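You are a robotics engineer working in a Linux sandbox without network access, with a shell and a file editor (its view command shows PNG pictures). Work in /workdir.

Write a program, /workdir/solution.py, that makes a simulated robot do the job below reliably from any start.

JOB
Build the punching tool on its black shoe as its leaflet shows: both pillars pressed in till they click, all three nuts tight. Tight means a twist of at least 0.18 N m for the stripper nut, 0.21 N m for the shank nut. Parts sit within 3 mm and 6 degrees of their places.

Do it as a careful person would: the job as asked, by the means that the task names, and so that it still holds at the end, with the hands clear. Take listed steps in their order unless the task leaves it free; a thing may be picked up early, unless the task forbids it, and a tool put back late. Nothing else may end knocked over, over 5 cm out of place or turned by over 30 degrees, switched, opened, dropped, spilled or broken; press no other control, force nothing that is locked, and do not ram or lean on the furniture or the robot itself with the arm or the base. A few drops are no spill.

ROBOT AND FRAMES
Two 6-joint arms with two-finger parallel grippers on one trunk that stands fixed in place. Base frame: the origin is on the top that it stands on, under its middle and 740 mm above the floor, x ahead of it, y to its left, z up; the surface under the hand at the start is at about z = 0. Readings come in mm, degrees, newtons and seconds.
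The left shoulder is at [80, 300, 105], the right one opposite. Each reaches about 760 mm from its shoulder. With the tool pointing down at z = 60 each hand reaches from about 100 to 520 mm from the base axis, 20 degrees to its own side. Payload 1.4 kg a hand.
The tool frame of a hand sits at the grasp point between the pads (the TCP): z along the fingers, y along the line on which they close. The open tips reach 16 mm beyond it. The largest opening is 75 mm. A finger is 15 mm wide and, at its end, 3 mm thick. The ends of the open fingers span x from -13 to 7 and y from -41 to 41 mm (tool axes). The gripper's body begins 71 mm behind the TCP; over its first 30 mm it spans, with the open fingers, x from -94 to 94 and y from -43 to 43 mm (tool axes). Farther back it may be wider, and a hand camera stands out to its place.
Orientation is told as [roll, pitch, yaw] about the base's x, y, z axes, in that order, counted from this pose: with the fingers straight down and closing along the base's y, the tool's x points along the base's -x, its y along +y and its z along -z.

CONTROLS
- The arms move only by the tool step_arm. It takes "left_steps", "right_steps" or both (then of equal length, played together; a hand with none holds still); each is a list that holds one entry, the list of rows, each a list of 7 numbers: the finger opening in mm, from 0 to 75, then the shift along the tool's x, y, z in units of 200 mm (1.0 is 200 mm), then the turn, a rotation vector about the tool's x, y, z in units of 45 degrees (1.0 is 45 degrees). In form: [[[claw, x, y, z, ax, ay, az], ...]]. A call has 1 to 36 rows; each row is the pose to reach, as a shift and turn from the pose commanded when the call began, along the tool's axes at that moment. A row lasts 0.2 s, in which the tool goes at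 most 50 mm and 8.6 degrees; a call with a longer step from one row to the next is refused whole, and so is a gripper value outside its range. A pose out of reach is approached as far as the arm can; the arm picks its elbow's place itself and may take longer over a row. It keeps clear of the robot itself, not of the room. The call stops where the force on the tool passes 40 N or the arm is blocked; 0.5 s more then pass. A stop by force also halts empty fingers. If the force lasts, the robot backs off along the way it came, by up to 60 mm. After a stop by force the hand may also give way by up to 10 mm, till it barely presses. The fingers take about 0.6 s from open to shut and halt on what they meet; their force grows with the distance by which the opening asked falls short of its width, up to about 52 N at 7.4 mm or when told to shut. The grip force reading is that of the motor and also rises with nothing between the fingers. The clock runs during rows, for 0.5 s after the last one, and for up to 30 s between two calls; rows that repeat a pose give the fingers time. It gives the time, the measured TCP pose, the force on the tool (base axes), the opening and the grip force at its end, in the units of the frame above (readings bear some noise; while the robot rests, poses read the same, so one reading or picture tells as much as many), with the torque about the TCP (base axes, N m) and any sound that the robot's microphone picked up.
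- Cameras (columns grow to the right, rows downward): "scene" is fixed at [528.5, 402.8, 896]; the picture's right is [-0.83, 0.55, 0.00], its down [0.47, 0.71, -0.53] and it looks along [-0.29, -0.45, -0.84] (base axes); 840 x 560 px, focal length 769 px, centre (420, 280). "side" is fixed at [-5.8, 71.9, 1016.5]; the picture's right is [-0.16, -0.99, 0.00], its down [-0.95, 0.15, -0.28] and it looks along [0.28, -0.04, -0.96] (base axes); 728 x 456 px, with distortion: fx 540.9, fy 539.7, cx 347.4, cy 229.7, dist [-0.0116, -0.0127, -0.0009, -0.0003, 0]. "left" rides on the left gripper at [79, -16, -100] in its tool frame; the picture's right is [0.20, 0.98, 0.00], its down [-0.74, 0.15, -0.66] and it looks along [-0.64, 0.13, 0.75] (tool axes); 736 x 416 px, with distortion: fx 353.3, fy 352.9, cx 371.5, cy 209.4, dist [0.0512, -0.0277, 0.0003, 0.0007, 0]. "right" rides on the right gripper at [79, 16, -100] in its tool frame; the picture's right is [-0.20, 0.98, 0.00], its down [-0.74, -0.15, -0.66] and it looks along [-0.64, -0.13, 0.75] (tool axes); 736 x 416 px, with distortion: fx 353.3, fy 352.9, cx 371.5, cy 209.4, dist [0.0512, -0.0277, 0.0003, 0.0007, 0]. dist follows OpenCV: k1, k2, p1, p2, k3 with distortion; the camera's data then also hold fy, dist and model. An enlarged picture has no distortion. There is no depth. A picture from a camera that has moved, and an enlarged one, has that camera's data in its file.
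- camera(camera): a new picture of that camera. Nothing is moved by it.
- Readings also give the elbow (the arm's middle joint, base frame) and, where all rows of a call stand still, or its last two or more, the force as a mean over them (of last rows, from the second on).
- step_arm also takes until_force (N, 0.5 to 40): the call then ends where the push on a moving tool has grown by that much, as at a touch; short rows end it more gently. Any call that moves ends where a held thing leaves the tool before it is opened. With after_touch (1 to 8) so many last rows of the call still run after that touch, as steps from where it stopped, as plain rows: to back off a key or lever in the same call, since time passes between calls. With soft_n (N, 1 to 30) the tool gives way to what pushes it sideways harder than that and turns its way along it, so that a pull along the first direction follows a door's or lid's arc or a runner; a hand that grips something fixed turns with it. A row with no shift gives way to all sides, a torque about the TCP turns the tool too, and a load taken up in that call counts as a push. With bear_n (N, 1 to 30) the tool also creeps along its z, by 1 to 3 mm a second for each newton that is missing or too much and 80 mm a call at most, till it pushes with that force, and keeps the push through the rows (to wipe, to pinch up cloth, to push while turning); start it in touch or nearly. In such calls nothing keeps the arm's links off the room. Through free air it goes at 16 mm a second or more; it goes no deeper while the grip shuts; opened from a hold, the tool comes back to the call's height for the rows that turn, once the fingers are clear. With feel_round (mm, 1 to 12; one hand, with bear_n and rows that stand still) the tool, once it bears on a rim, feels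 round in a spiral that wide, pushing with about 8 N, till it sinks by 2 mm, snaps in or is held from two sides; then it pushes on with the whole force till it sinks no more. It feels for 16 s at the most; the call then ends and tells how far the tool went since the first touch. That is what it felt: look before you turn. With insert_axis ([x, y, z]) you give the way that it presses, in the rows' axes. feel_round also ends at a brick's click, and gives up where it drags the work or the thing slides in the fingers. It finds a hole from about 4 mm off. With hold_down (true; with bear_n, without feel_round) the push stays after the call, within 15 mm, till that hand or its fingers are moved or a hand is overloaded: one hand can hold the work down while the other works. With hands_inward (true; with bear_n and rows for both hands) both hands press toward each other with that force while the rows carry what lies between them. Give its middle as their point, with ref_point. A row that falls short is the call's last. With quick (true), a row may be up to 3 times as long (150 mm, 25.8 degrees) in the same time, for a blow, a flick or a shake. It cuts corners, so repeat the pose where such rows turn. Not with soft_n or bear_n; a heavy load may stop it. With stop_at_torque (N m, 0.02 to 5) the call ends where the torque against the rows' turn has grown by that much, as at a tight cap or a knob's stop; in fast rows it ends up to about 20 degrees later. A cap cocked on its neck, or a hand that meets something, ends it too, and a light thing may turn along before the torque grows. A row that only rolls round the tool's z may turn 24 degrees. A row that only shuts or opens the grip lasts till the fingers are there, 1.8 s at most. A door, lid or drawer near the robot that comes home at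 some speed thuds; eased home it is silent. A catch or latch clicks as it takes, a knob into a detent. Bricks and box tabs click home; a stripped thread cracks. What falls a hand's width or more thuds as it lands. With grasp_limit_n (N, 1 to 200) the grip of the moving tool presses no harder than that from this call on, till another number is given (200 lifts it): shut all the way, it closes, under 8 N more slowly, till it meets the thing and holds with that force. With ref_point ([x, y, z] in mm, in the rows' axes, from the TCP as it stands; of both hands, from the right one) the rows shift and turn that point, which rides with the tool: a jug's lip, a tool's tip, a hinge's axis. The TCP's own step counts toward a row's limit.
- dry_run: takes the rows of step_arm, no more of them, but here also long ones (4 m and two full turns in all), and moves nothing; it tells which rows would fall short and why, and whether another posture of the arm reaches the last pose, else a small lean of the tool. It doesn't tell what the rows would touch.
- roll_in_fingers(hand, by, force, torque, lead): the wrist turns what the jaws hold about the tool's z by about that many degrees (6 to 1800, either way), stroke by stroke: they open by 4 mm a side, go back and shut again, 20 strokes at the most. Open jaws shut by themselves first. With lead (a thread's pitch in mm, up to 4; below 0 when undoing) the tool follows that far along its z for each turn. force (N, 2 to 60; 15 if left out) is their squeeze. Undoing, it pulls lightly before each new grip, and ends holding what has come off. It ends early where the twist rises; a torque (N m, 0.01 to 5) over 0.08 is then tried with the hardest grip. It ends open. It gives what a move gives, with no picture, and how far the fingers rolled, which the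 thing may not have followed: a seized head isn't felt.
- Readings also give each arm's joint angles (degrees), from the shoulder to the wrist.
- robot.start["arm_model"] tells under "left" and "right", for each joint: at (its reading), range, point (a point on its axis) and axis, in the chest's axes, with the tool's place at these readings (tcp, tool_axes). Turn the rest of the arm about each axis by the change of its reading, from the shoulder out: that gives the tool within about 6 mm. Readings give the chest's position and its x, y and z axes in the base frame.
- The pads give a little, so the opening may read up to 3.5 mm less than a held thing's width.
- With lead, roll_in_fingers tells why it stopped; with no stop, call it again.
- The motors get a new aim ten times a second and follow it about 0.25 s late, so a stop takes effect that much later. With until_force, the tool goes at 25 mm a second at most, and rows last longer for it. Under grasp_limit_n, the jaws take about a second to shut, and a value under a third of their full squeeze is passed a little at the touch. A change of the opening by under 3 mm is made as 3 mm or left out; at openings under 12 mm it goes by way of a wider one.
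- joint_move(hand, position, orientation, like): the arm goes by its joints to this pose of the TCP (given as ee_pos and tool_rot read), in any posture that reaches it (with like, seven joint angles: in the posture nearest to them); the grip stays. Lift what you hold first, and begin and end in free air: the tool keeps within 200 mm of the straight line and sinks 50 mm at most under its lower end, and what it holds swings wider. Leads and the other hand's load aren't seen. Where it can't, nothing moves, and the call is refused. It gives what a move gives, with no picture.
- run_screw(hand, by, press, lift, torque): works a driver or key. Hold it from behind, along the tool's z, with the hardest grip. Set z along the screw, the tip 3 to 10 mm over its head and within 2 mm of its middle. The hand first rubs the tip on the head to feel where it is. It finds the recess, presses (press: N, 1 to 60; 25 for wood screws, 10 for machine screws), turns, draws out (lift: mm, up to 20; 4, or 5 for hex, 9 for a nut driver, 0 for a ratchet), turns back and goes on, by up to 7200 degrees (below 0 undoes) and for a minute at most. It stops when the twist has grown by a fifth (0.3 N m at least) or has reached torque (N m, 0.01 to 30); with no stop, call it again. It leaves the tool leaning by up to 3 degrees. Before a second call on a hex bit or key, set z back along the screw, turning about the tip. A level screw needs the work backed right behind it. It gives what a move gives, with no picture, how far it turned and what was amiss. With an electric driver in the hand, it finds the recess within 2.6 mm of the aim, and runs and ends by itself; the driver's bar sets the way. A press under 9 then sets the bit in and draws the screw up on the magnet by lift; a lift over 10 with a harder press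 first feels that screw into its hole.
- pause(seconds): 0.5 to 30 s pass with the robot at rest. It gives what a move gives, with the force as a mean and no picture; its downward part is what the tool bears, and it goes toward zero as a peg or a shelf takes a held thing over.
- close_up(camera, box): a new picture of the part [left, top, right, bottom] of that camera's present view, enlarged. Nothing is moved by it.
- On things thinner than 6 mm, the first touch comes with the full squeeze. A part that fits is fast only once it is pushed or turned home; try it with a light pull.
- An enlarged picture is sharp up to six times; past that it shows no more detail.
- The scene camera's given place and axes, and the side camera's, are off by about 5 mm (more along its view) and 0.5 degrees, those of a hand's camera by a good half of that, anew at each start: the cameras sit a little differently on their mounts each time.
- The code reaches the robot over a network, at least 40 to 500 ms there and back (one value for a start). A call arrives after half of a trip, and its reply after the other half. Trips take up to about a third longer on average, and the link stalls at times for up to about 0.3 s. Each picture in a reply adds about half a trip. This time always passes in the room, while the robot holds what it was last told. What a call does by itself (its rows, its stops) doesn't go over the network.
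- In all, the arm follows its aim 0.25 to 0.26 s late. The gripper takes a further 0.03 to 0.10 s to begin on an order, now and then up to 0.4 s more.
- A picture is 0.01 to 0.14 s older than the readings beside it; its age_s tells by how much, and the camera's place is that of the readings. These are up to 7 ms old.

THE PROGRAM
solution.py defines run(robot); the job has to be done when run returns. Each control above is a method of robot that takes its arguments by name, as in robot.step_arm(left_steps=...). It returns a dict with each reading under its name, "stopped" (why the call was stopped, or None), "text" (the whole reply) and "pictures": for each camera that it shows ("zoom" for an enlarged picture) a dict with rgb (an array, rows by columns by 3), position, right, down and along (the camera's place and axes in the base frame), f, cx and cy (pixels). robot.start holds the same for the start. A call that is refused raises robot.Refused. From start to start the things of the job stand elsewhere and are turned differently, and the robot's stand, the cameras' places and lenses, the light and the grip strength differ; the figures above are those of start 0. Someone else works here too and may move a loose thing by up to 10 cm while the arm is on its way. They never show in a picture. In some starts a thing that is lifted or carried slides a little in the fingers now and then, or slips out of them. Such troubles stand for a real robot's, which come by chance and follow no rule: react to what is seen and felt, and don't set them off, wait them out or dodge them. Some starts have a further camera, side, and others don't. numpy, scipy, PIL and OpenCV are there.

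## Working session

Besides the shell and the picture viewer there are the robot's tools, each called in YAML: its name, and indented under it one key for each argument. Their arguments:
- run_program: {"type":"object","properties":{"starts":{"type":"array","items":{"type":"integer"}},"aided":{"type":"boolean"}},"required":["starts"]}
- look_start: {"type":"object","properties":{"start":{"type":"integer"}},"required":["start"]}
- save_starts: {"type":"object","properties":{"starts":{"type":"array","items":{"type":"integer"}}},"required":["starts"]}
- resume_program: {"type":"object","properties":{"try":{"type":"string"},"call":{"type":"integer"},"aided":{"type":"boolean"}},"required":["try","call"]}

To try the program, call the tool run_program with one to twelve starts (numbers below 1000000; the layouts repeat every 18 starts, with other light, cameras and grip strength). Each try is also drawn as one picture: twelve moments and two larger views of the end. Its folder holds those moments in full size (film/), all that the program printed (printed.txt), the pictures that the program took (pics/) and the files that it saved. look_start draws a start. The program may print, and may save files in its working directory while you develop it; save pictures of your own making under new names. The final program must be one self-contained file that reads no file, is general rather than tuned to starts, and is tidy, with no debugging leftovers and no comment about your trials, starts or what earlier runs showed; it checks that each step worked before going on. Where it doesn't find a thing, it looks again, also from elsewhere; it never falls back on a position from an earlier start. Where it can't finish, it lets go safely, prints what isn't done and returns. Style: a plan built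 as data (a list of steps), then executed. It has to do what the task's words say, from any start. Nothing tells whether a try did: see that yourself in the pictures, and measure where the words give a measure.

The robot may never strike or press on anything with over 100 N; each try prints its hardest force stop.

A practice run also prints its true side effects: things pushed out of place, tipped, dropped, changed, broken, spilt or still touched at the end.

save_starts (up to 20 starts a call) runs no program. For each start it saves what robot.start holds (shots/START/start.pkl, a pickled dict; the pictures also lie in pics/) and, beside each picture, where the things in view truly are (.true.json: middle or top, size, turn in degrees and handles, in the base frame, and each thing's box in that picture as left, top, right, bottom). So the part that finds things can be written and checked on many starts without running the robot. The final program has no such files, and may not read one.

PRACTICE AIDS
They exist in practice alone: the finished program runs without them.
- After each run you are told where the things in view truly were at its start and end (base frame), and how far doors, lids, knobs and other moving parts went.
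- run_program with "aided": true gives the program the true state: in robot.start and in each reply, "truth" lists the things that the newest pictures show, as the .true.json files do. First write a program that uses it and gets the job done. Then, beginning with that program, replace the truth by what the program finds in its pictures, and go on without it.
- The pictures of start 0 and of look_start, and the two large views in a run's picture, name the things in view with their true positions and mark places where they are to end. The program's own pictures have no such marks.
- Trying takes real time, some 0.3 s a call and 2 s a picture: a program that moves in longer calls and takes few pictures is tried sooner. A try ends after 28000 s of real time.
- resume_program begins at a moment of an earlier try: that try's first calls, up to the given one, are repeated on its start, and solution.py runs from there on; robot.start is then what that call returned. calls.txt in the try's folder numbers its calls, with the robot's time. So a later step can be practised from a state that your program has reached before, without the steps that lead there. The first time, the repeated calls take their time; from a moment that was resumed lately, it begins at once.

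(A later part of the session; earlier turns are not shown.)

```bash
cd /workdir && ls && wc -l src/*.py dev/*.py && cat src/a_geom.py src/b_shape.py
```

```text
__pycache__
dev
mont.py
pics
runs
shots
solution.py
src
start0
  125 src/a_geom.py
  108 src/b_shape.py
   96 src/c_parts.py
  184 src/d_view.py
  134 src/e_arm.py
  101 src/f_room.py
  184 src/g_cell.py
   67 src/h_grasp.py
   25 dev/armerr.py
   11 dev/cal1.py
   41 dev/cal2.py
   13 dev/dbg.py
   71 dev/dims.py
    9 dev/ed.py
   51 dev/fing.py
   11 dev/frc.py
   87 dev/harness.py
   33 dev/kin.py
   10 dev/lay.py
    9 dev/lay2.py
    4 dev/load.py
    6 dev/t1.py
   46 dev/x0.py
   57 dev/xp.py
 1483 total
"""Build the punching tool on its shoe, step by step as its leaflet shows.

Lengths are in mm and angles in radians; a pose is a 4 x 4 matrix in the base frame.
"""
import functools
import itertools
import re

import cv2
import numpy as np
from numpy.linalg import inv, norm
from scipy.optimize import least_squares
from scipy.spatial import ConvexHull
from scipy.spatial.transform import Rotation

DEG = np.pi / 180
UP = np.array([0., 0., 1.])


class Trouble(Exception):
    """A step did not work out."""


# ---------------------------------------------------------------- poses

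def shift(x=0., y=0., z=0.):
    out = np.zeros(np.broadcast(x, y, z).shape + (4, 4)) + np.eye(4)
    out[..., 0, 3], out[..., 1, 3], out[..., 2, 3] = x, y, z
    return out


def turn(axis, angle):
    """Rotation about the axis 'x', 'y' or 'z'; an array of angles gives a stack of poses."""
    i, j = {'x': (1, 2), 'y': (2, 0), 'z': (0, 1)}[axis]
    out = np.zeros(np.shape(angle) + (4, 4)) + np.eye(4)
    out[..., i, i] = out[..., j, j] = np.cos(angle)
    out[..., j, i] = np.sin(angle)
    out[..., i, j] = -np.sin(angle)
    return out


def pose_of(rotation, position):
    out = np.eye(4)
    out[:3, :3], out[:3, 3] = rotation, position
    return out


def nudge(step):
    """The pose for a step of six numbers: a shift and a rotation vector."""
    return pose_of(cv2.Rodrigues(np.array(step[3:6], float))[0], step[:3])


def step_of(pose):
    return np.r_[pose[:3, 3], Rotation.from_matrix(pose[:3, :3]).as_rotvec()]


def carry(pose, points):
    return points @ np.swapaxes(pose[..., :3, :3], -1, -2) + pose[..., None, :3, 3]


def unit(vector):
    return vector / (norm(vector, axis=-1, keepdims=True) + 1e-12)


def wrap(angle, period=2 * np.pi):
    return (angle + period / 2) % period - period / 2


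def angle_between(a, b):
    return np.arccos(np.clip(np.sum(unit(a) * unit(b), -1), -1, 1))


def swing(a, b):
    """The smallest rotation that takes direction a to direction b."""
    return nudge(np.r_[0, 0, 0, unit(np.cross(a, b)) * angle_between(a, b)])


# ---------------------------------------------------------------- the arms' kinematics

SHOULDERS = {'left': np.array([60., 300., 105.]), 'right': np.array([60., -300., 105.])}
SHOULDER_OUT, UPPER_ARM, FOREARM, WRIST, HAND = 20., 264., (-60., 245.), 74., (44., 0., 166.25)
JOINT_LOW = np.array([-148, -88, 2, -88, -88, -118]) * DEG
JOINT_HIGH = np.array([148, 118, 175, 88, 88, 118]) * DEG
TOOL_DOWN = np.diag([-1., 1., -1., 1.])


def links(base, q):
    """Poses of the turret, upper arm, forearm, wrist, wrist's crossing and tool of the arm on this base."""
    q = np.moveaxis(np.asarray(q, float), -1, 0)
    turret = base @ turn('z', q[0])
    upper = turret @ shift(x=SHOULDER_OUT) @ turn('y', q[1])
    fore = upper @ shift(z=UPPER_ARM) @ turn('y', q[2])
    wrist = fore @ shift(x=FOREARM[0], z=FOREARM[1]) @ turn('y', q[3])
    crossing = wrist @ shift(z=WRIST) @ turn('x', q[4])
    return turret, upper, fore, wrist, crossing, crossing @ turn('z', q[5]) @ shift(*HAND)


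def forward(base, q):
    return links(base, q)[-1]


def joints_for(base, tool):
    """Joint angles (elbow up) for one tool pose or a stack; NaN where it is too far."""
    tool = inv(base) @ tool
    centre = tool[..., :3, 3] - tool[..., :3, :3] @ np.array(HAND)
    heading = np.arctan2(centre[..., 1], centre[..., 0])
    local = turn('z', -heading) @ tool
    pitch = np.arctan2(local[..., 0, 2], local[..., 2, 2]) % (2 * np.pi)
    out = np.hypot(centre[..., 0], centre[..., 1]) - SHOULDER_OUT - WRIST * np.sin(pitch)
    high = centre[..., 2] - WRIST * np.cos(pitch)
    fore = np.hypot(*FOREARM)
    cos = (out ** 2 + high ** 2 - UPPER_ARM ** 2 - fore ** 2) / (2 * UPPER_ARM * fore)
    bend = np.arccos(np.where(abs(cos) <= 1, cos, np.nan))
    lean = np.arctan2(out, high) - np.arctan2(fore * np.sin(bend), UPPER_ARM + fore * cos)
    elbow = bend + np.arctan2(-FOREARM[0], FOREARM[1])
    return np.stack([heading, lean, elbow, pitch - lean - elbow,
                     -np.arcsin(np.clip(local[..., 1, 2], -1, 1)),
                     np.arctan2(local[..., 1, 0], local[..., 1, 1])], -1)


def joint_room(q):
    """How far the nearest joint is from its end; a stretched elbow counts as an end."""
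    room = np.minimum(q - JOINT_LOW, JOINT_HIGH - q).min(-1)
    return np.nan_to_num(np.minimum(room, (q[..., 2] - 24 * DEG) / 2), nan=-1.)


# ---------------------------------------------------------------- shapes

class Shape:
    """A body of cones and convex hulls, with the edges that a camera can see on it."""

    def __init__(self, pitch=2.):
        self.pitch = pitch
        self.cones, self.hulls, self.outlined = [], [], []
        self.points, self.tangents = np.zeros((0, 3)), np.zeros((0, 3))
        self.corners = np.zeros((0, 3))

    def add_edge(self, points, tangents):
        self.points = np.vstack([self.points, points])
        self.tangents = np.vstack([self.tangents, np.broadcast_to(tangents, points.shape)])
        return self

    def spaced(self, a, b):
        count = max(2, int(norm(b - a) / self.pitch))
        return a + np.outer((np.arange(count) + .5) / count, b - a)

    def line(self, *corners):
        corners = np.array(corners, float)
        for a, b in zip(corners, corners[1:]):
            self.add_edge(self.spaced(a, b), unit(b - a))
        return self

    def ring(self, radius, z, x=0., y=0.):
        angle = np.linspace(0, 2 * np.pi, max(14, int(7 * radius / self.pitch)), endpoint=False)
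        cos, sin = np.cos(angle), np.sin(angle)
        return self.add_edge(np.c_[x + radius * cos, y + radius * sin, z + 0 * cos],
                             np.c_[-sin, cos, 0 * cos])

    def lathe(self, profile, x=0., y=0., rings=None):
        """A turned body from (radius, z) pairs; rings picks the pairs that show as an edge."""
        for k, (radius, z) in enumerate(profile):
            if rings is None or k in rings:
                self.ring(radius, z, x, y)
            box = [(x + i * radius, y + j * radius, z) for i in (-1, 1) for j in (-1, 1)]
            self.corners = np.vstack([self.corners, box])
        self.cones += [(x, y, z0, r0, z1, r1)
                       for (r0, z0), (r1, z1) in zip(profile, profile[1:]) if z1 > z0]
        return self

    def hull(self, corners):
        corners = np.array(corners, float)
        self.hulls.append(np.unique(ConvexHull(corners).equations.round(5), axis=0))
        self.corners = np.vstack([self.corners, corners])
        return self

    def block(self, low, high, edges=True):
        corners = np.array(list(itertools.product(*zip(low, high))), float)
        for a, b in itertools.combinations(corners, 2):
            if edges and np.sum(a != b) == 1:
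                self.line(a, b)
        return self.hull(corners)

    def hides(self, eye, points, swell=0.):
        """Which points the body hides from the eye, all in the body's own frame."""
        hidden = np.zeros(len(points), bool)
        way = eye - points
        with np.errstate(divide='ignore', invalid='ignore'):
            for planes in self.hulls:
                outside = points @ planes[:, :3].T + planes[:, 3] - swell
                rate = way @ planes[:, :3].T + 1e-9
                cut = -outside / rate
                hidden |= (np.where(rate < 0, cut, 0).max(1).clip(0)
                           < np.where(rate > 0, cut, 1).min(1).clip(None, 1))
            for x, y, z0, r0, z1, r1 in self.cones:
                ends = (np.array([[z0 - swell], [z1 + swell]]) - points[:, 2]) / (way[:, 2] + 1e-9)
                first, last = ends.min(0).clip(0), ends.max(0).clip(None, 1)
                slope = (r1 - r0) / (z1 - z0)
                dx, dy = points[:, 0] - x, points[:, 1] - y
                radius, growth = r0 + swell + slope * (points[:, 2] - z0), slope * way[:, 2]
                a = way[:, 0] ** 2 + way[:, 1] ** 2 - growth ** 2
                b = dx * way[:, 0] + dy * way[:, 1] - radius * growth
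                t = np.stack([first, last, np.clip(-b / a, first, last)])
                inside = a * t * t + 2 * b * t + dx * dx + dy * dy - radius ** 2 < 0
                hidden |= (first < last) & inside.any(0)
        return hidden

    def edges(self, eye):
        """Points and tangents of the edges and outlines that are in view of the eye."""
        points, tangents = [self.points], [self.tangents]
        for x, y, z0, r0, z1, r1 in self.cones:
            cos = (r0 + (r1 - r0) * (eye[2] - z0) / (z1 - z0)) / (np.hypot(eye[0] - x, eye[1] - y) + 1e-9)
            for sign in (-1, 1) if abs(cos) < 1 and z1 - z0 > 2.5 else ():
                angle = np.arctan2(eye[1] - y, eye[0] - x) + sign * np.arccos(cos)
                a, b = (np.array([x + r * np.cos(angle), y + r * np.sin(angle), z])
                        for r, z in ((r0, z0), (r1, z1)))
                points.append(self.spaced(a, b))
                tangents.append(np.broadcast_to(unit(b - a), points[-1].shape))
        points, tangents = np.vstack(points), np.vstack(tangents)
        seen = ~self.hides(eye, points, -.2)
        return points[seen], tangents[seen]

    def distance(self, points):
        """Distance of the points from the body (a lower bound near corners), below 0 inside."""
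        out = np.full(points.shape[:-1], np.inf)
        for planes in self.hulls:
            out = np.minimum(out, (points @ planes[:, :3].T + planes[:, 3]).max(-1))
        for x, y, z0, r0, z1, r1 in self.cones:
            radial = np.hypot(points[..., 0] - x, points[..., 1] - y) - max(r0, r1)
            axial = abs(points[..., 2] - (z0 + z1) / 2) - (z1 - z0) / 2
            out = np.minimum(out, np.where((radial > 0) & (axial > 0), np.hypot(radial, axial),
                                           np.maximum(radial, axial)))
        return out
```

```bash
cd /workdir && cat src/c_parts.py src/d_view.py
```

```text
# ---------------------------------------------------------------- the things, as measured

SHOE_TOP, STUD_Y, BORE_X = 20., 30., 55.


def shoe_shape():
    shape = Shape(2.5).block((-75, -45, 0), (75, 45, SHOE_TOP)).ring(14, SHOE_TOP)
    for sign in (-1, 1):
        shape.ring(8.2, SHOE_TOP, sign * BORE_X)
        shape.lathe([(7, SHOE_TOP), (7, 34), (3, 34), (3, 53.5), (2, 55)], 0, sign * STUD_Y, (1, 4))
    return shape


def bar_shape():
    shape = Shape().block((-43, -13, 0), (43, 13, 10)).ring(4.5, 10)
    return shape.ring(3.7, 10, -STUD_Y).ring(3.7, 10, STUD_Y)


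def plate_shape():
    shape = Shape(2.5).block((-75, -22, 0), (75, 22, 16)).lathe([(9.5, 16), (9.5, 26)], rings=(1,))
    return shape.ring(5.6, 26).ring(8.3, 16, -BORE_X).ring(8.3, 16, BORE_X)


def rack_shape():
    return Shape(2.5).block((-71, -20, 0), (71, 20, 34)).ring(8.7, 34, -48).ring(8.7, 34, 48)


def leaflet_shape():
    face = [(0, -210, 0), (0, 210, 0), (150, 210, 265), (150, -210, 265)]
    return Shape(8.).line(*face, face[0]).hull(face + [(193, -210, 0), (193, 210, 0)])


def hand_shape(opening):
    """The two fingers and the gripper's body in the tool frame, with the fingers' outlines."""
    shape = Shape(1.5)
    for sign in (-1, 1):
        def at(*corners):
            return [(x, sign * (y + opening / 2), z) for x, y, z in corners]
        shape.line(*at((7, 23, -50), (6.8, 7.2, -11.5), (6.3, 2.7, 16), (6.3, 0, 16),
                       (-5.7, 0, 16), (-25.8, 0, -10), (-43.2, 0, -35)))
        middle = [(6.8, 0, -11.5), (6.8, 7.2, -11.5), (-27, 0, -11.5), (-27, 7.2, -11.5)]
        upper = [(7, 0, -50), (7, 23, -50), (-60, 0, -50), (-60, 23, -50)]
        shape.hull(at((6.3, 0, 16), (6.3, 2.7, 16), (-5.7, 0, 16), (-5.7, 2.7, 16), *middle))
        shape.hull(at(*middle, *upper))
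        shape.hull(at(*upper, *itertools.product((7, -94), (0, 25), (-60, -72))))
    return shape.block((-94, -45, -100), (10, 45, -64), edges=False)


class Kind:
    """What all things of one sort share. Their frame stands at the foot, with z up when fitted.

    grips: (height on the axis, width there, how far the fingertips reach past that point).
    lying: (height of the axis at the foot, its slope) for a round part on its side.
    """

    def __init__(self, name, shape, grips=(), lying=None):
        self.name, self.shape, self.grips = name, shape, grips
        self.round = not shape.hulls
        self.middle = (shape.corners.min(0) + shape.corners.max(0)) / 2
        self.size = np.ptp(shape.corners, axis=0)
        self.standing = np.eye(4)
        self.lying = lying and shift(-self.middle[2], 0, lying[0]) @ turn('y', np.pi / 2 + lying[1] * DEG)


SHOE = Kind('shoe', shoe_shape())
RACK = Kind('rack', rack_shape())
LEAFLET = Kind('leaflet', leaflet_shape())
DIE = Kind('die', Shape(1.5).lathe([(13.5, 0), (13.5, 21), (12.5, 22)], rings=(0, 2)).ring(4.2, 22),
           [(17.5, 27, 5)], (13.5, 0))
BAR = Kind('stripper bar', bar_shape(), [(5.5, 26, 4)])
NUT = Kind('stripper nut', Shape(1.5).lathe([(12.4, 4), (12.4, 14)]).ring(3.4, 14), [(8, 25, 5)])
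PILLAR = Kind('pillar', Shape(1.5).lathe([(8, 0), (8, 14), (13, 14), (13, 18), (8, 18), (8, 94), (6, 99)],
                                         rings=(0, 2, 3, 6)), [(48, 16, 7), (62, 16, 7), (78, 16, 7)], (14.2, 3.8))
SPRING = Kind('spring', Shape(1.5).lathe([(12.4, 1), (12.4, 43)]).ring(8.4, 43), [(28, 25, 7)], (12.5, 0))
PLATE = Kind('punch plate', plate_shape(), [(7.5, 44, 5.5)])
PUNCH = Kind('punch', Shape(1.).lathe([(5, 0), (5, 60), (7.5, 60), (7.5, 65)], rings=(2, 3)), [(62, 15, 6)], (5, -2.4))
SHANK = Kind('shank nut', Shape(1.5).lathe([(14.5, 0), (14.5, 24), (9, 24), (9, 44)], rings=(0, 1, 3)).ring(10.7, 0),
             [(14, 29, 7), (37, 18, 7)], (14.5, 0))
POLE = Kind('camera pole', Shape(9.).lathe([(52, 0), (52, 45), (42, 45), (42, 80), (24, 80), (24, 900)]))
FOOT = Kind('foot of an arm', Shape(9.).block((-40, -102, 0), (40, 102, 6)).lathe([(48, 0), (48, 140)]))


class Thing:
    def __init__(self, kind, pose):
        self.kind, self.pose = kind, pose
        self.seat = None  # its pose in the shoe's frame, once it is fitted

    @property
    def middle(self):
        return self.pose[:3, :3] @ self.kind.middle + self.pose[:3, 3]

    @property
    def upright(self):
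        return self.pose[2, 2] > .9

# ---------------------------------------------------------------- pictures and fitting shapes to them

class Lens:
    """A camera without its picture. pose is the camera's: x right, y down, z ahead."""

    def __init__(self, picture):
        self.f, self.centre = picture['f'], np.array([picture['cx'], picture['cy']]) - .5
        self.size = np.array(picture['rgb'].shape[1::-1])
        axes = np.array([picture['right'], picture['down'], picture['along']]).T
        self.pose = self.given = pose_of(Rotation.from_matrix(axes).as_matrix(), picture['position'])
        self.screens = []  # (shape, its pose from the camera, margin) of the robot's own parts

    def project(self, points):
        """Pixels of points that are given in the camera's frame."""
        return self.f * points[..., :2] / np.maximum(points[..., 2:], 1.) + self.centre

    def box_round(self, points, margin):
        """The part of the picture, for a close-up, that holds the points and margin mm round them."""
        pixels = self.project(points)
        low, high = pixels.min(0).clip(0, self.size), pixels.max(0).clip(0, self.size)
        span = high - low + 2 * margin * self.f / max(np.median(points[:, 2]), 50)
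        half = self.size / 2 * np.clip((span / self.size).max(), 1 / 6, 1)
        middle = ((low + high) / 2).clip(half, self.size - half)
        return np.rint(np.r_[middle - half, middle + half]).astype(int).tolist()

    def shows(self, points, screens=(), border=3):
        pixels = self.project(points)
        seen = (points[:, 2] > 10) & ((pixels > border) & (pixels < self.size - 1 - border)).all(1)
        for shape, pose, margin in [*self.screens, *screens]:
            if seen.any():
                back = inv(pose)
                seen[seen] = ~shape.hides(back[:3, 3], carry(back, points[seen]), margin)
        return seen

    def outline(self, shape, pose, screens=(), own=False):
        """The visible edge points of a shape at a pose (from the camera), their pixels and normals."""
        points, tangents = shape.edges(inv(pose)[:3, 3])
        ahead = carry(pose, points)
        seen = self.shows(ahead, screens) if not own else (self.project(ahead) < self.size - 4).all(1)
        points, ahead, tangents = points[seen], ahead[seen], tangents[seen] @ pose[:3, :3].T
        along = tangents[:, :2] - ahead[:, :2] * tangents[:, 2:] / ahead[:, 2:]
        keep = norm(along, axis=1) > .25
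        return points[keep], ahead[keep], unit(along[keep, ::-1] * [-1, 1])


class View(Lens):
    """One picture, free of distortion."""

    def __init__(self, picture):
        super().__init__(picture)
        rgb = picture['rgb']
        if picture.get('dist') is not None:
            lens = np.array([[self.f, 0, self.centre[0]], [0, picture['fy'], self.centre[1]], [0, 0, 1]])
            plain = lens.copy()
            plain[1, 1] = self.f
            rgb = cv2.undistort(rgb, lens, np.array(picture['dist'], float), None, plain)
        self.image = np.log(rgb.astype(np.float32) + 14)
        self.answers = {}

    def find_edges(self, pixels, normals, reach):
        """For each pixel, the offset along its normal to the likeliest edge, and that edge's clearness."""
        stride = max(1., reach / 14)
        count = int(np.ceil(reach / stride)) + 3
        image = self.blurred(.6 * round(stride) + .15)
        offsets = np.arange(-count, count + 1) * stride
        grid = (pixels[:, None, None] + offsets[:, None, None] * normals[:, None, None]
                + np.arange(-3, 4)[:, None] * stride * (normals[:, ::-1] * [1, -1])[:, None, None])
        grid = grid.reshape(len(pixels), -1, 2).astype(np.float32)
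        samples = cv2.remap(image, grid, None, cv2.INTER_LINEAR, borderMode=cv2.BORDER_REPLICATE)
        profile = samples.reshape(len(pixels), len(offsets), -1, 3).mean(2)
        slope = norm(profile[:, 2:] - profile[:, :-2], axis=2)
        before, middle, after = slope[:, :-2], slope[:, 1:-1], slope[:, 2:]
        floor = max(.045, 2.2 * np.percentile(slope, 30))
        clear = np.where((middle >= before) & (middle > after), middle ** 2 / (middle ** 2 + floor ** 2), 0)
        offsets = offsets[2:-2]
        best = np.argmax(clear * middle ** .25 * np.exp(-.7 * (offsets / reach) ** 2), 1)
        pick = np.arange(len(pixels)), best
        bend = np.minimum(before[pick] - 2 * middle[pick] + after[pick], -1e-6)
        return offsets[best] + stride * np.clip((before[pick] - after[pick]) / (2 * bend), -.5, .5), clear[pick]

    def blurred(self, sigma):
        if sigma not in self.answers:
            self.answers[sigma] = cv2.GaussianBlur(self.image, (0, 0), sigma)
        return self.answers[sigma]

    def edge_maps(self, scale):
        """How clearly an edge runs through each cell of scale x scale pixels, for 8 directions."""
        if ('edges', scale) not in self.answers:
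            image = cv2.GaussianBlur(self.image, (0, 0), .55 * scale + .25)
            image = image[scale // 2::scale, scale // 2::scale]
            gx, gy = (cv2.Sobel(image, cv2.CV_32F, k, 1 - k) / 4 for k in (1, 0))
            floor = max(.05, 2.5 * float(np.median(norm(gx, axis=2))))
            maps = []
            for angle in np.arange(8) * np.pi / 8:
                cos, sin = np.float32(np.cos(angle)), np.float32(np.sin(angle))
                across = ((gx * cos + gy * sin) ** 2).sum(2)
                along = ((gy * cos - gx * sin) ** 2).sum(2)
                clear = (across - 2 * along).clip(0) / (across + along + floor ** 2)
                maps.append(np.pad(clear - .5 * cv2.blur(clear, (11, 11)), 1))
            self.answers['edges', scale] = np.array(maps, np.float32)
        return self.answers['edges', scale]

    def edge_score(self, pixels, normals, scale):
        """Looks up the edge maps; pixels outside the picture count as no edge."""
        maps = self.edge_maps(scale)
        cells = np.rint((pixels - scale // 2) / scale + 1).astype(int)
        direction = np.rint(np.arctan2(normals[..., 1], normals[..., 0]) * 8 / np.pi).astype(int) % 8
        return maps[direction, cells[..., 1].clip(0, maps.shape[1] - 1), cells[..., 0].clip(0, maps.shape[2] - 1)]

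    def best_slide(self, outlines, reach):
        """The shift in the picture, of up to reach pixels, that lays the outlines best on its edges."""
        pixels = self.project(np.vstack([o[1] for o in outlines]))
        normals = np.vstack([o[2] for o in outlines])
        if len(pixels) < 8:
            return np.zeros(2)
        thin, scale = 1 + len(pixels) // 260, int(np.clip(reach // 22, 2, 6))
        steps = np.arange(-int(reach / scale), int(reach / scale) + 1) * scale
        slides = np.stack(np.meshgrid(steps, steps), -1).reshape(-1, 2)
        score = self.edge_score(pixels[::thin] + slides[:, None], normals[::thin], scale).mean(1)
        return slides[np.argmax(score * (1 - .2 * (norm(slides, axis=1) / reach) ** 2))].astype(float)


class Sighting:
    """A shape in a view; place(x) gives its pose from the camera for the unknowns x."""

    def __init__(self, view, shape, place, screens=lambda x: (), own=False):
        self.view, self.shape, self.place, self.screens, self.own = view, shape, place, screens, own
        self.support, self.count = 0., 0

    def outline(self, x):
        return self.view.outline(self.shape, self.place(x), self.screens(x), self.own)

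    def equations(self, x, reach, slide=None):
        """Rows of the linearised fit in mm: their gradients, misses and clearness."""
        view, pose = self.view, self.place(x)
        points, ahead, normals = self.outline(x)
        self.count, self.support = len(points), 0.
        if len(points) < 4:
            return np.zeros((0, len(x))), np.zeros(0), np.zeros(0), np.zeros(0)
        size = ahead[:, 2] / view.f
        if slide is None:
            miss, clear = view.find_edges(view.project(ahead), normals, max(2., reach / np.median(size)))
        else:
            miss, clear = normals @ slide, np.ones(len(points))
        push = np.c_[normals, -np.sum(normals * ahead[:, :2], 1) / ahead[:, 2]] @ pose[:3, :3]
        back = inv(pose)
        change = np.array([back @ self.place(x + step) - np.eye(4) for step in np.eye(len(x)) * 1e-5]) * 1e5
        twist = np.c_[change[:, :3, 3], change[:, 2, 1], change[:, 0, 2], change[:, 1, 0]]
        self.support = float(np.mean(clear * (abs(miss) < np.maximum(1.2, .5 / size))))
        return np.c_[push, np.cross(points, push)] @ twist.T, miss * size, clear, np.hypot(.2, .5 * size)


def fit(sightings, start, spread, search=0., reaches=(3., 2., 1.2, .8, .6)):
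    """Moves the unknowns till the shapes lie on the pictures' edges.

    spread is how uncertain the start is (deviations or a covariance), search how far in mm the
    shapes may lie from it in the pictures. Gives the unknowns and their covariance.
    """
    start = np.array(start, float)
    prior = inv(np.diag(np.square(spread)) if np.ndim(spread) == 1 else spread)
    x, known = start, prior
    for reach in ([None] if search else []) + list(reaches):
        slides = {}
        for view in {s.view for s in sightings} if reach is None else ():
            outlines = [s.outline(x) for s in sightings if s.view is view]
            depths = np.concatenate([o[1][:, 2] for o in outlines])
            if len(depths):
                slides[view] = view.best_slide(outlines, search * view.f / np.median(depths))
        rows = [s.equations(x, reach, slides.get(s.view)) for s in sightings]
        share = np.concatenate([np.full(len(r[1]), 25 / (25 + len(r[1]))) for r in rows])
        gradient, miss, clear, noise = (np.concatenate(column) for column in zip(*rows))
        step = np.zeros(len(x))
        for narrowing in (1., .6, .4, .3):
            scale = np.maximum(noise, (reach or 8.) * narrowing)
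            left = miss - gradient @ step
            weight = share * clear / (1 + (left / scale) ** 2) ** 2 / np.maximum(noise, .4 * scale) ** 2
            known = prior + gradient.T @ (weight[:, None] * gradient)
            step = np.linalg.solve(known, prior @ (start - x) + gradient.T @ (weight * miss))
        x = x + step
    for sighting in sightings:
        sighting.equations(x, .6)
    return x, inv(known)
```

```bash
cd /workdir && cat src/e_arm.py src/f_room.py
```

```text
# ---------------------------------------------------------------- driving an arm

FRICTION_LAG = np.array([.15, .2, .25, .25, .2, .17]) * DEG
PLAY = np.array([.11, 0, 0, 0, 0, 0]) * DEG
ERROR_USUAL = np.r_[np.zeros(6), np.array([0, .05, .3, .2]) * DEG, np.zeros(5)]
ERROR_SPREAD = np.r_[np.array([.7, .7, .7, 2, 2, 2, .04, .05, .2, .2]) * DEG, 4, 4, 2, .6 * DEG, .6 * DEG]
LINK_MASSES = [(1, (0, 0, 130), 1.2), (2, (-45, 0, 130), 1.), (3, (0, 0, 40), .45), (4, (0, 0, 20), .4),
               (5, (-35, 0, -95), .7)]


def gravity_torques(q):
    """What the arm's own weight loads each joint with, in N m."""
    frames = links(np.eye(4), q)
    out = np.zeros(np.shape(q))
    for joint, axis in ((1, 1), (2, 1), (3, 1), (4, 0)):
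        frame = frames[joint]
        for link, place, mass in LINK_MASSES[joint - 1:]:
            lever = carry(frames[link], np.array([place]))[..., 0, :] - frame[..., :3, 3]
            out[..., joint] += np.sum(np.cross(lever, -UP * mass / 102) * frame[..., :3, axis], -1)
    return out


class Arm:
    """One arm. Its readings are off by errors: six joint offsets, four sags, its base's shift and lean."""

    def __init__(self, robot, side):
        self.robot, self.side = robot, side
        self.errors, self.given_base = ERROR_USUAL, shift(*SHOULDERS[side])
        self.held, self.hold = None, None  # the thing in the fingers and its pose in the tool frame
        self.motors, self.slack = None, np.zeros(6)  # slack: where the links lie within their gears' play
        self.take_in(robot.start)
        self.aim, self.opening = self.motors, 75.
        self.lens = Lens(robot.start['pictures'][side])
        self.mount = self.given_mount = inv(self.reading) @ self.lens.given

    def take_in(self, reply):
        roll, pitch, yaw = np.radians(reply[self.side + '_tool_rot'])
        self.take_reading(shift(*reply[self.side + '_ee_pos'])
                          @ turn('z', yaw) @ turn('y', pitch) @ turn('x', roll) @ TOOL_DOWN)
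        self.width, self.force = reply[self.side + '_width'], np.array(reply[self.side + '_force'])
        return reply

    def take_reading(self, pose):
        self.reading = pose
        self.turn_motors(joints_for(self.given_base, pose))
        if self.held:
            self.held.pose = self.tool @ self.hold

    def turn_motors(self, motors):
        if self.motors is not None:
            self.slack = np.clip(self.slack + self.motors - motors, -PLAY, PLAY)
        self.motors = motors

    def error(self, q, errors=None):
        errors = self.errors if errors is None else errors
        return errors[:6] + np.r_[0, errors[6:10], 0] * gravity_torques(q)

    def base_for(self, errors):
        return self.given_base @ nudge(np.r_[errors[10:], 0])

    @property
    def base(self):
        return self.base_for(self.errors)

    @property
    def joints(self):
        return self.motors + self.slack + self.error(self.motors)

    @property
    def tool(self):
        return forward(self.base, self.joints)

    def play(self, aims, openings=None, **options):
        """Sends one row for each set of motor angles."""
        openings = np.broadcast_to(self.opening if openings is None else openings, len(aims))
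        steps = [step_of(pose) for pose in inv(forward(self.base, self.aim)) @ forward(self.base, aims)]
        rows = [[float(opening), *(step[:3] / 200).tolist(), *(step[3:] / (45 * DEG)).tolist()]
                for opening, step in zip(openings, steps)]
        reply = self.robot.step_arm(**{self.side + '_steps': [rows]}, **options)
        for aim in () if reply['stopped'] else aims[:-2]:
            self.turn_motors(aim)
        self.take_in(reply)
        self.opening = openings[-1]
        gave_way = reply['stopped'] or 'out of reach' in reply['text'] or 'bear_n' in options
        self.aim = self.motors if gave_way else aims[-1]
        return reply

    def aims_for(self, path, stride, swivel=7. * DEG):
        """Motor angles along a path of true joint angles, at most stride mm and swivel apart."""
        path = np.array(path)
        path = np.vstack([self.motors + self.slack, path - self.error(path - self.error(path))])
        fine = np.vstack([np.linspace(a, b, 12, endpoint=False) for a, b in zip(path, path[1:])] + [path[-1]])
        poses = forward(self.base, fine)
        moves = inv(poses[:-1]) @ poses[1:]
        effort = np.maximum(norm(moves[:, :3, 3], axis=1) / stride,
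                            Rotation.from_matrix(moves[:, :3, :3]).magnitude() / swivel)
        effort = np.r_[0, np.cumsum(effort + 1e-9)]
        marks = np.linspace(0, effort[-1], int(effort[-1] * 1.04) + 2)[1:]
        aims = np.stack([np.interp(marks, effort, column) for column in fine.T], 1)
        return aims + (FRICTION_LAG + PLAY) * np.tanh(np.diff(aims, axis=0, prepend=path[:1]) / (.05 * DEG))

    def follow(self, path, stride=42., opening=None, **options):
        aims = self.aims_for(path, stride)
        for first in range(0, len(aims), 36):
            reply = self.play(aims[first:first + 36], opening, **options)
            if reply['stopped'] or 'out of reach' in reply['text']:
                break
        return reply

    def line_to(self, goal):
        """True joint angles along the straight way to a tool pose."""
        start = self.tool
        step = step_of(inv(start) @ goal)
        count = 1 + int(norm(step[:3]) / 12 + norm(step[3:]) / .15)
        path = joints_for(self.base, np.array([start @ nudge(step * k / count) for k in range(1, count + 1)]))
        if not (joint_room(path) > -1.5 * DEG).all():
            raise Trouble(f'the {self.side} arm cannot reach along its way')
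        return path

    def slide(self, goal, stride=15., **options):
        return self.follow(self.line_to(goal), stride, **options)

    def grip(self, opening, **options):
        return self.play(self.aim[None], opening, **options)

    def reset_aim(self):
        """After a touch the robot's command is unknown; a move by joints to where it stands sets it."""
        angles = Rotation.from_matrix((self.reading @ TOOL_DOWN)[:3, :3]).as_euler('xyz', degrees=True)
        aim = self.motors
        self.take_in(self.robot.joint_move(hand=self.side, position=self.reading[:3, 3].tolist(),
                                           orientation=angles.tolist()))
        self.aim = aim


# ---------------------------------------------------------------- keeping clear of things

def beads(*corners, radius, pitch):
    """Balls (x, y, z, radius) along a line of corners."""
    corners = np.array(corners, float)
    rows = [np.linspace(a, b, 2 + int(norm(b - a) / pitch)) for a, b in zip(corners, corners[1:])]
    points = np.unique(np.vstack(rows), axis=0)
    return np.c_[points, np.full(len(points), radius)]


@functools.cache
def hand_balls(side, opening):
    """Balls that fill the fingers, the gripper and its camera, in the tool frame."""
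    finger = np.vstack([
        beads((4, 4, -10), (5, 1.4, 14.6), (-4.4, 1.4, 14.6), (-24, 4, -10), radius=1.4, pitch=5),
        beads((5, 6, -11), (5, 3.6, 2), (-14, 3.6, 2), (-25, 6, -11), radius=1.4, pitch=7),
        beads((2, 6, -22), (-30, 6, -22), radius=5.5, pitch=9),
        beads((0, 9, -36), (-40, 9, -36), radius=8.5, pitch=12),
        beads((-3, 12, -54), (-62, 12, -54), radius=13, pitch=16)]) + [0, opening / 2, 0, 0]
    eye = 16 if side == 'right' else -16
    body = [beads((-82, y, z), (-2, y, z), radius=18, pitch=20) for y in (-31, 0, 31) for z in (-74, -92)]
    return np.vstack([finger, finger * [1, -1, 1, 1], *body, [(84, eye, -107, 25)],
                      beads((-10, 0, -125), (70, eye, -115), radius=15, pitch=20),
                      beads((-44, 0, -120), (-44, 0, -166), radius=42, pitch=30)])


ARM_BALLS = [(1, beads((0, 0, 120), (0, 0, UPPER_ARM), radius=48, pitch=50)),
             (2, beads((-45, 0, 0), (FOREARM[0], 0, FOREARM[1]), radius=42, pitch=50)),
             (3, np.array([(0, 0, 45, 50.)]))]


def load_balls(kind):
    """Balls that fill a part, in its own frame."""
    half = kind.size / 2
    if kind.round:
        radius = min(half[0], half[2])
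        return beads((0, 0, radius / 2), (0, 0, 2 * kind.middle[2] - radius / 2), radius=half[0], pitch=8)
    edge = min(half[2], 8)
    x, y = half[:2] - edge / 2
    return beads((x, y, edge), (-x, y, edge), (-x, -y, edge), (x, -y, edge), (x, y, edge), radius=edge, pitch=14)


def body_balls(arm, q, opening, load=None):
    """Centres and radii of the balls that fill an arm at joint angles q; load is (kind, hold)."""
    frames = links(arm.base, q)
    groups = [(frames[5], hand_balls(arm.side, round(opening)))] + [(frames[k], balls) for k, balls in ARM_BALLS]
    if load:
        groups.append((frames[5] @ load[1], load_balls(load[0])))
    return (np.concatenate([carry(frame, balls[:, :3]) for frame, balls in groups], -2),
            np.concatenate([balls[:, 3] for _, balls in groups]))


def gaps(centres, radii, things, cap=30.):
    """For each ball its distance from the nearest of the things, up to cap."""
    radii = np.broadcast_to(radii, centres.shape[:-1])
    out = np.full(radii.shape, cap)
    flat, reach = centres.reshape(-1, 3), radii.max() + cap
    low, high = flat.min(0) - reach, flat.max(0) + reach
    for thing in things:
        corners = carry(thing.pose, thing.kind.shape.corners)
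        first, last = corners.min(0), corners.max(0)
        if (first < high).all() and (last > low).all():
            near = (np.maximum(first - centres, centres - last).max(-1) < radii + cap)
            gap = thing.kind.shape.distance(carry(inv(thing.pose), centres[near])) - radii[near]
            out[near] = np.minimum(out[near], gap)
    return out


def find_way(start, goal, room, rng):
    """Joint angles to pass between start and goal so that room(path) stays wide enough."""
    ends = np.minimum(room(np.array([start, goal])) - 1.5, 14)

    def clear(a, b):
        path = np.linspace(a, b, 3 + int(abs(b - a).max() / (2.2 * DEG)))
        need = np.minimum(14, np.minimum(ends[0] + 30 * abs(path - start).max(1),
                                         ends[1] + 30 * abs(path - goal).max(1)))
        return all((room(path[k::3]) >= need[k::3]).all() for k in (1, 2, 0))

    if clear(start, goal):
        return [goal]
    trees = [[[start]], [[goal]]]
    for attempt in range(400):
        grown, other = trees[attempt % 2], trees[1 - attempt % 2]
        branch = grown[rng.integers(len(grown)) if attempt > 12 else 0]
        span = rng.uniform(.3, 1.) * (1 + attempt / 60)
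        via = (branch[-1] + rng.uniform(0, .5) * (other[0][0] - branch[-1])
               + span * (np.array([0, -14, -6, 0, 0, 0]) + rng.normal(size=6) * [5, 7, 9, 12, 8, 10]) * DEG)
        via = via.clip(JOINT_LOW + 4 * DEG, JOINT_HIGH - 4 * DEG)
        if joint_room(via) < 2 * DEG or not clear(branch[-1], via):
            continue
        grown.append(branch + [via])
        for twig in sorted(other, key=lambda twig: len(twig) + norm(twig[-1] - via))[:3]:
            if clear(via, twig[-1]):
                way = (grown[-1] + twig[::-1])[::1 if attempt % 2 == 0 else -1]
                for k in range(len(way) - 2, 0, -1):
                    if clear(way[k - 1], way[k + 1]):
                        del way[k]
                return way[1:]
    raise Trouble('no clear way for the arm')
```

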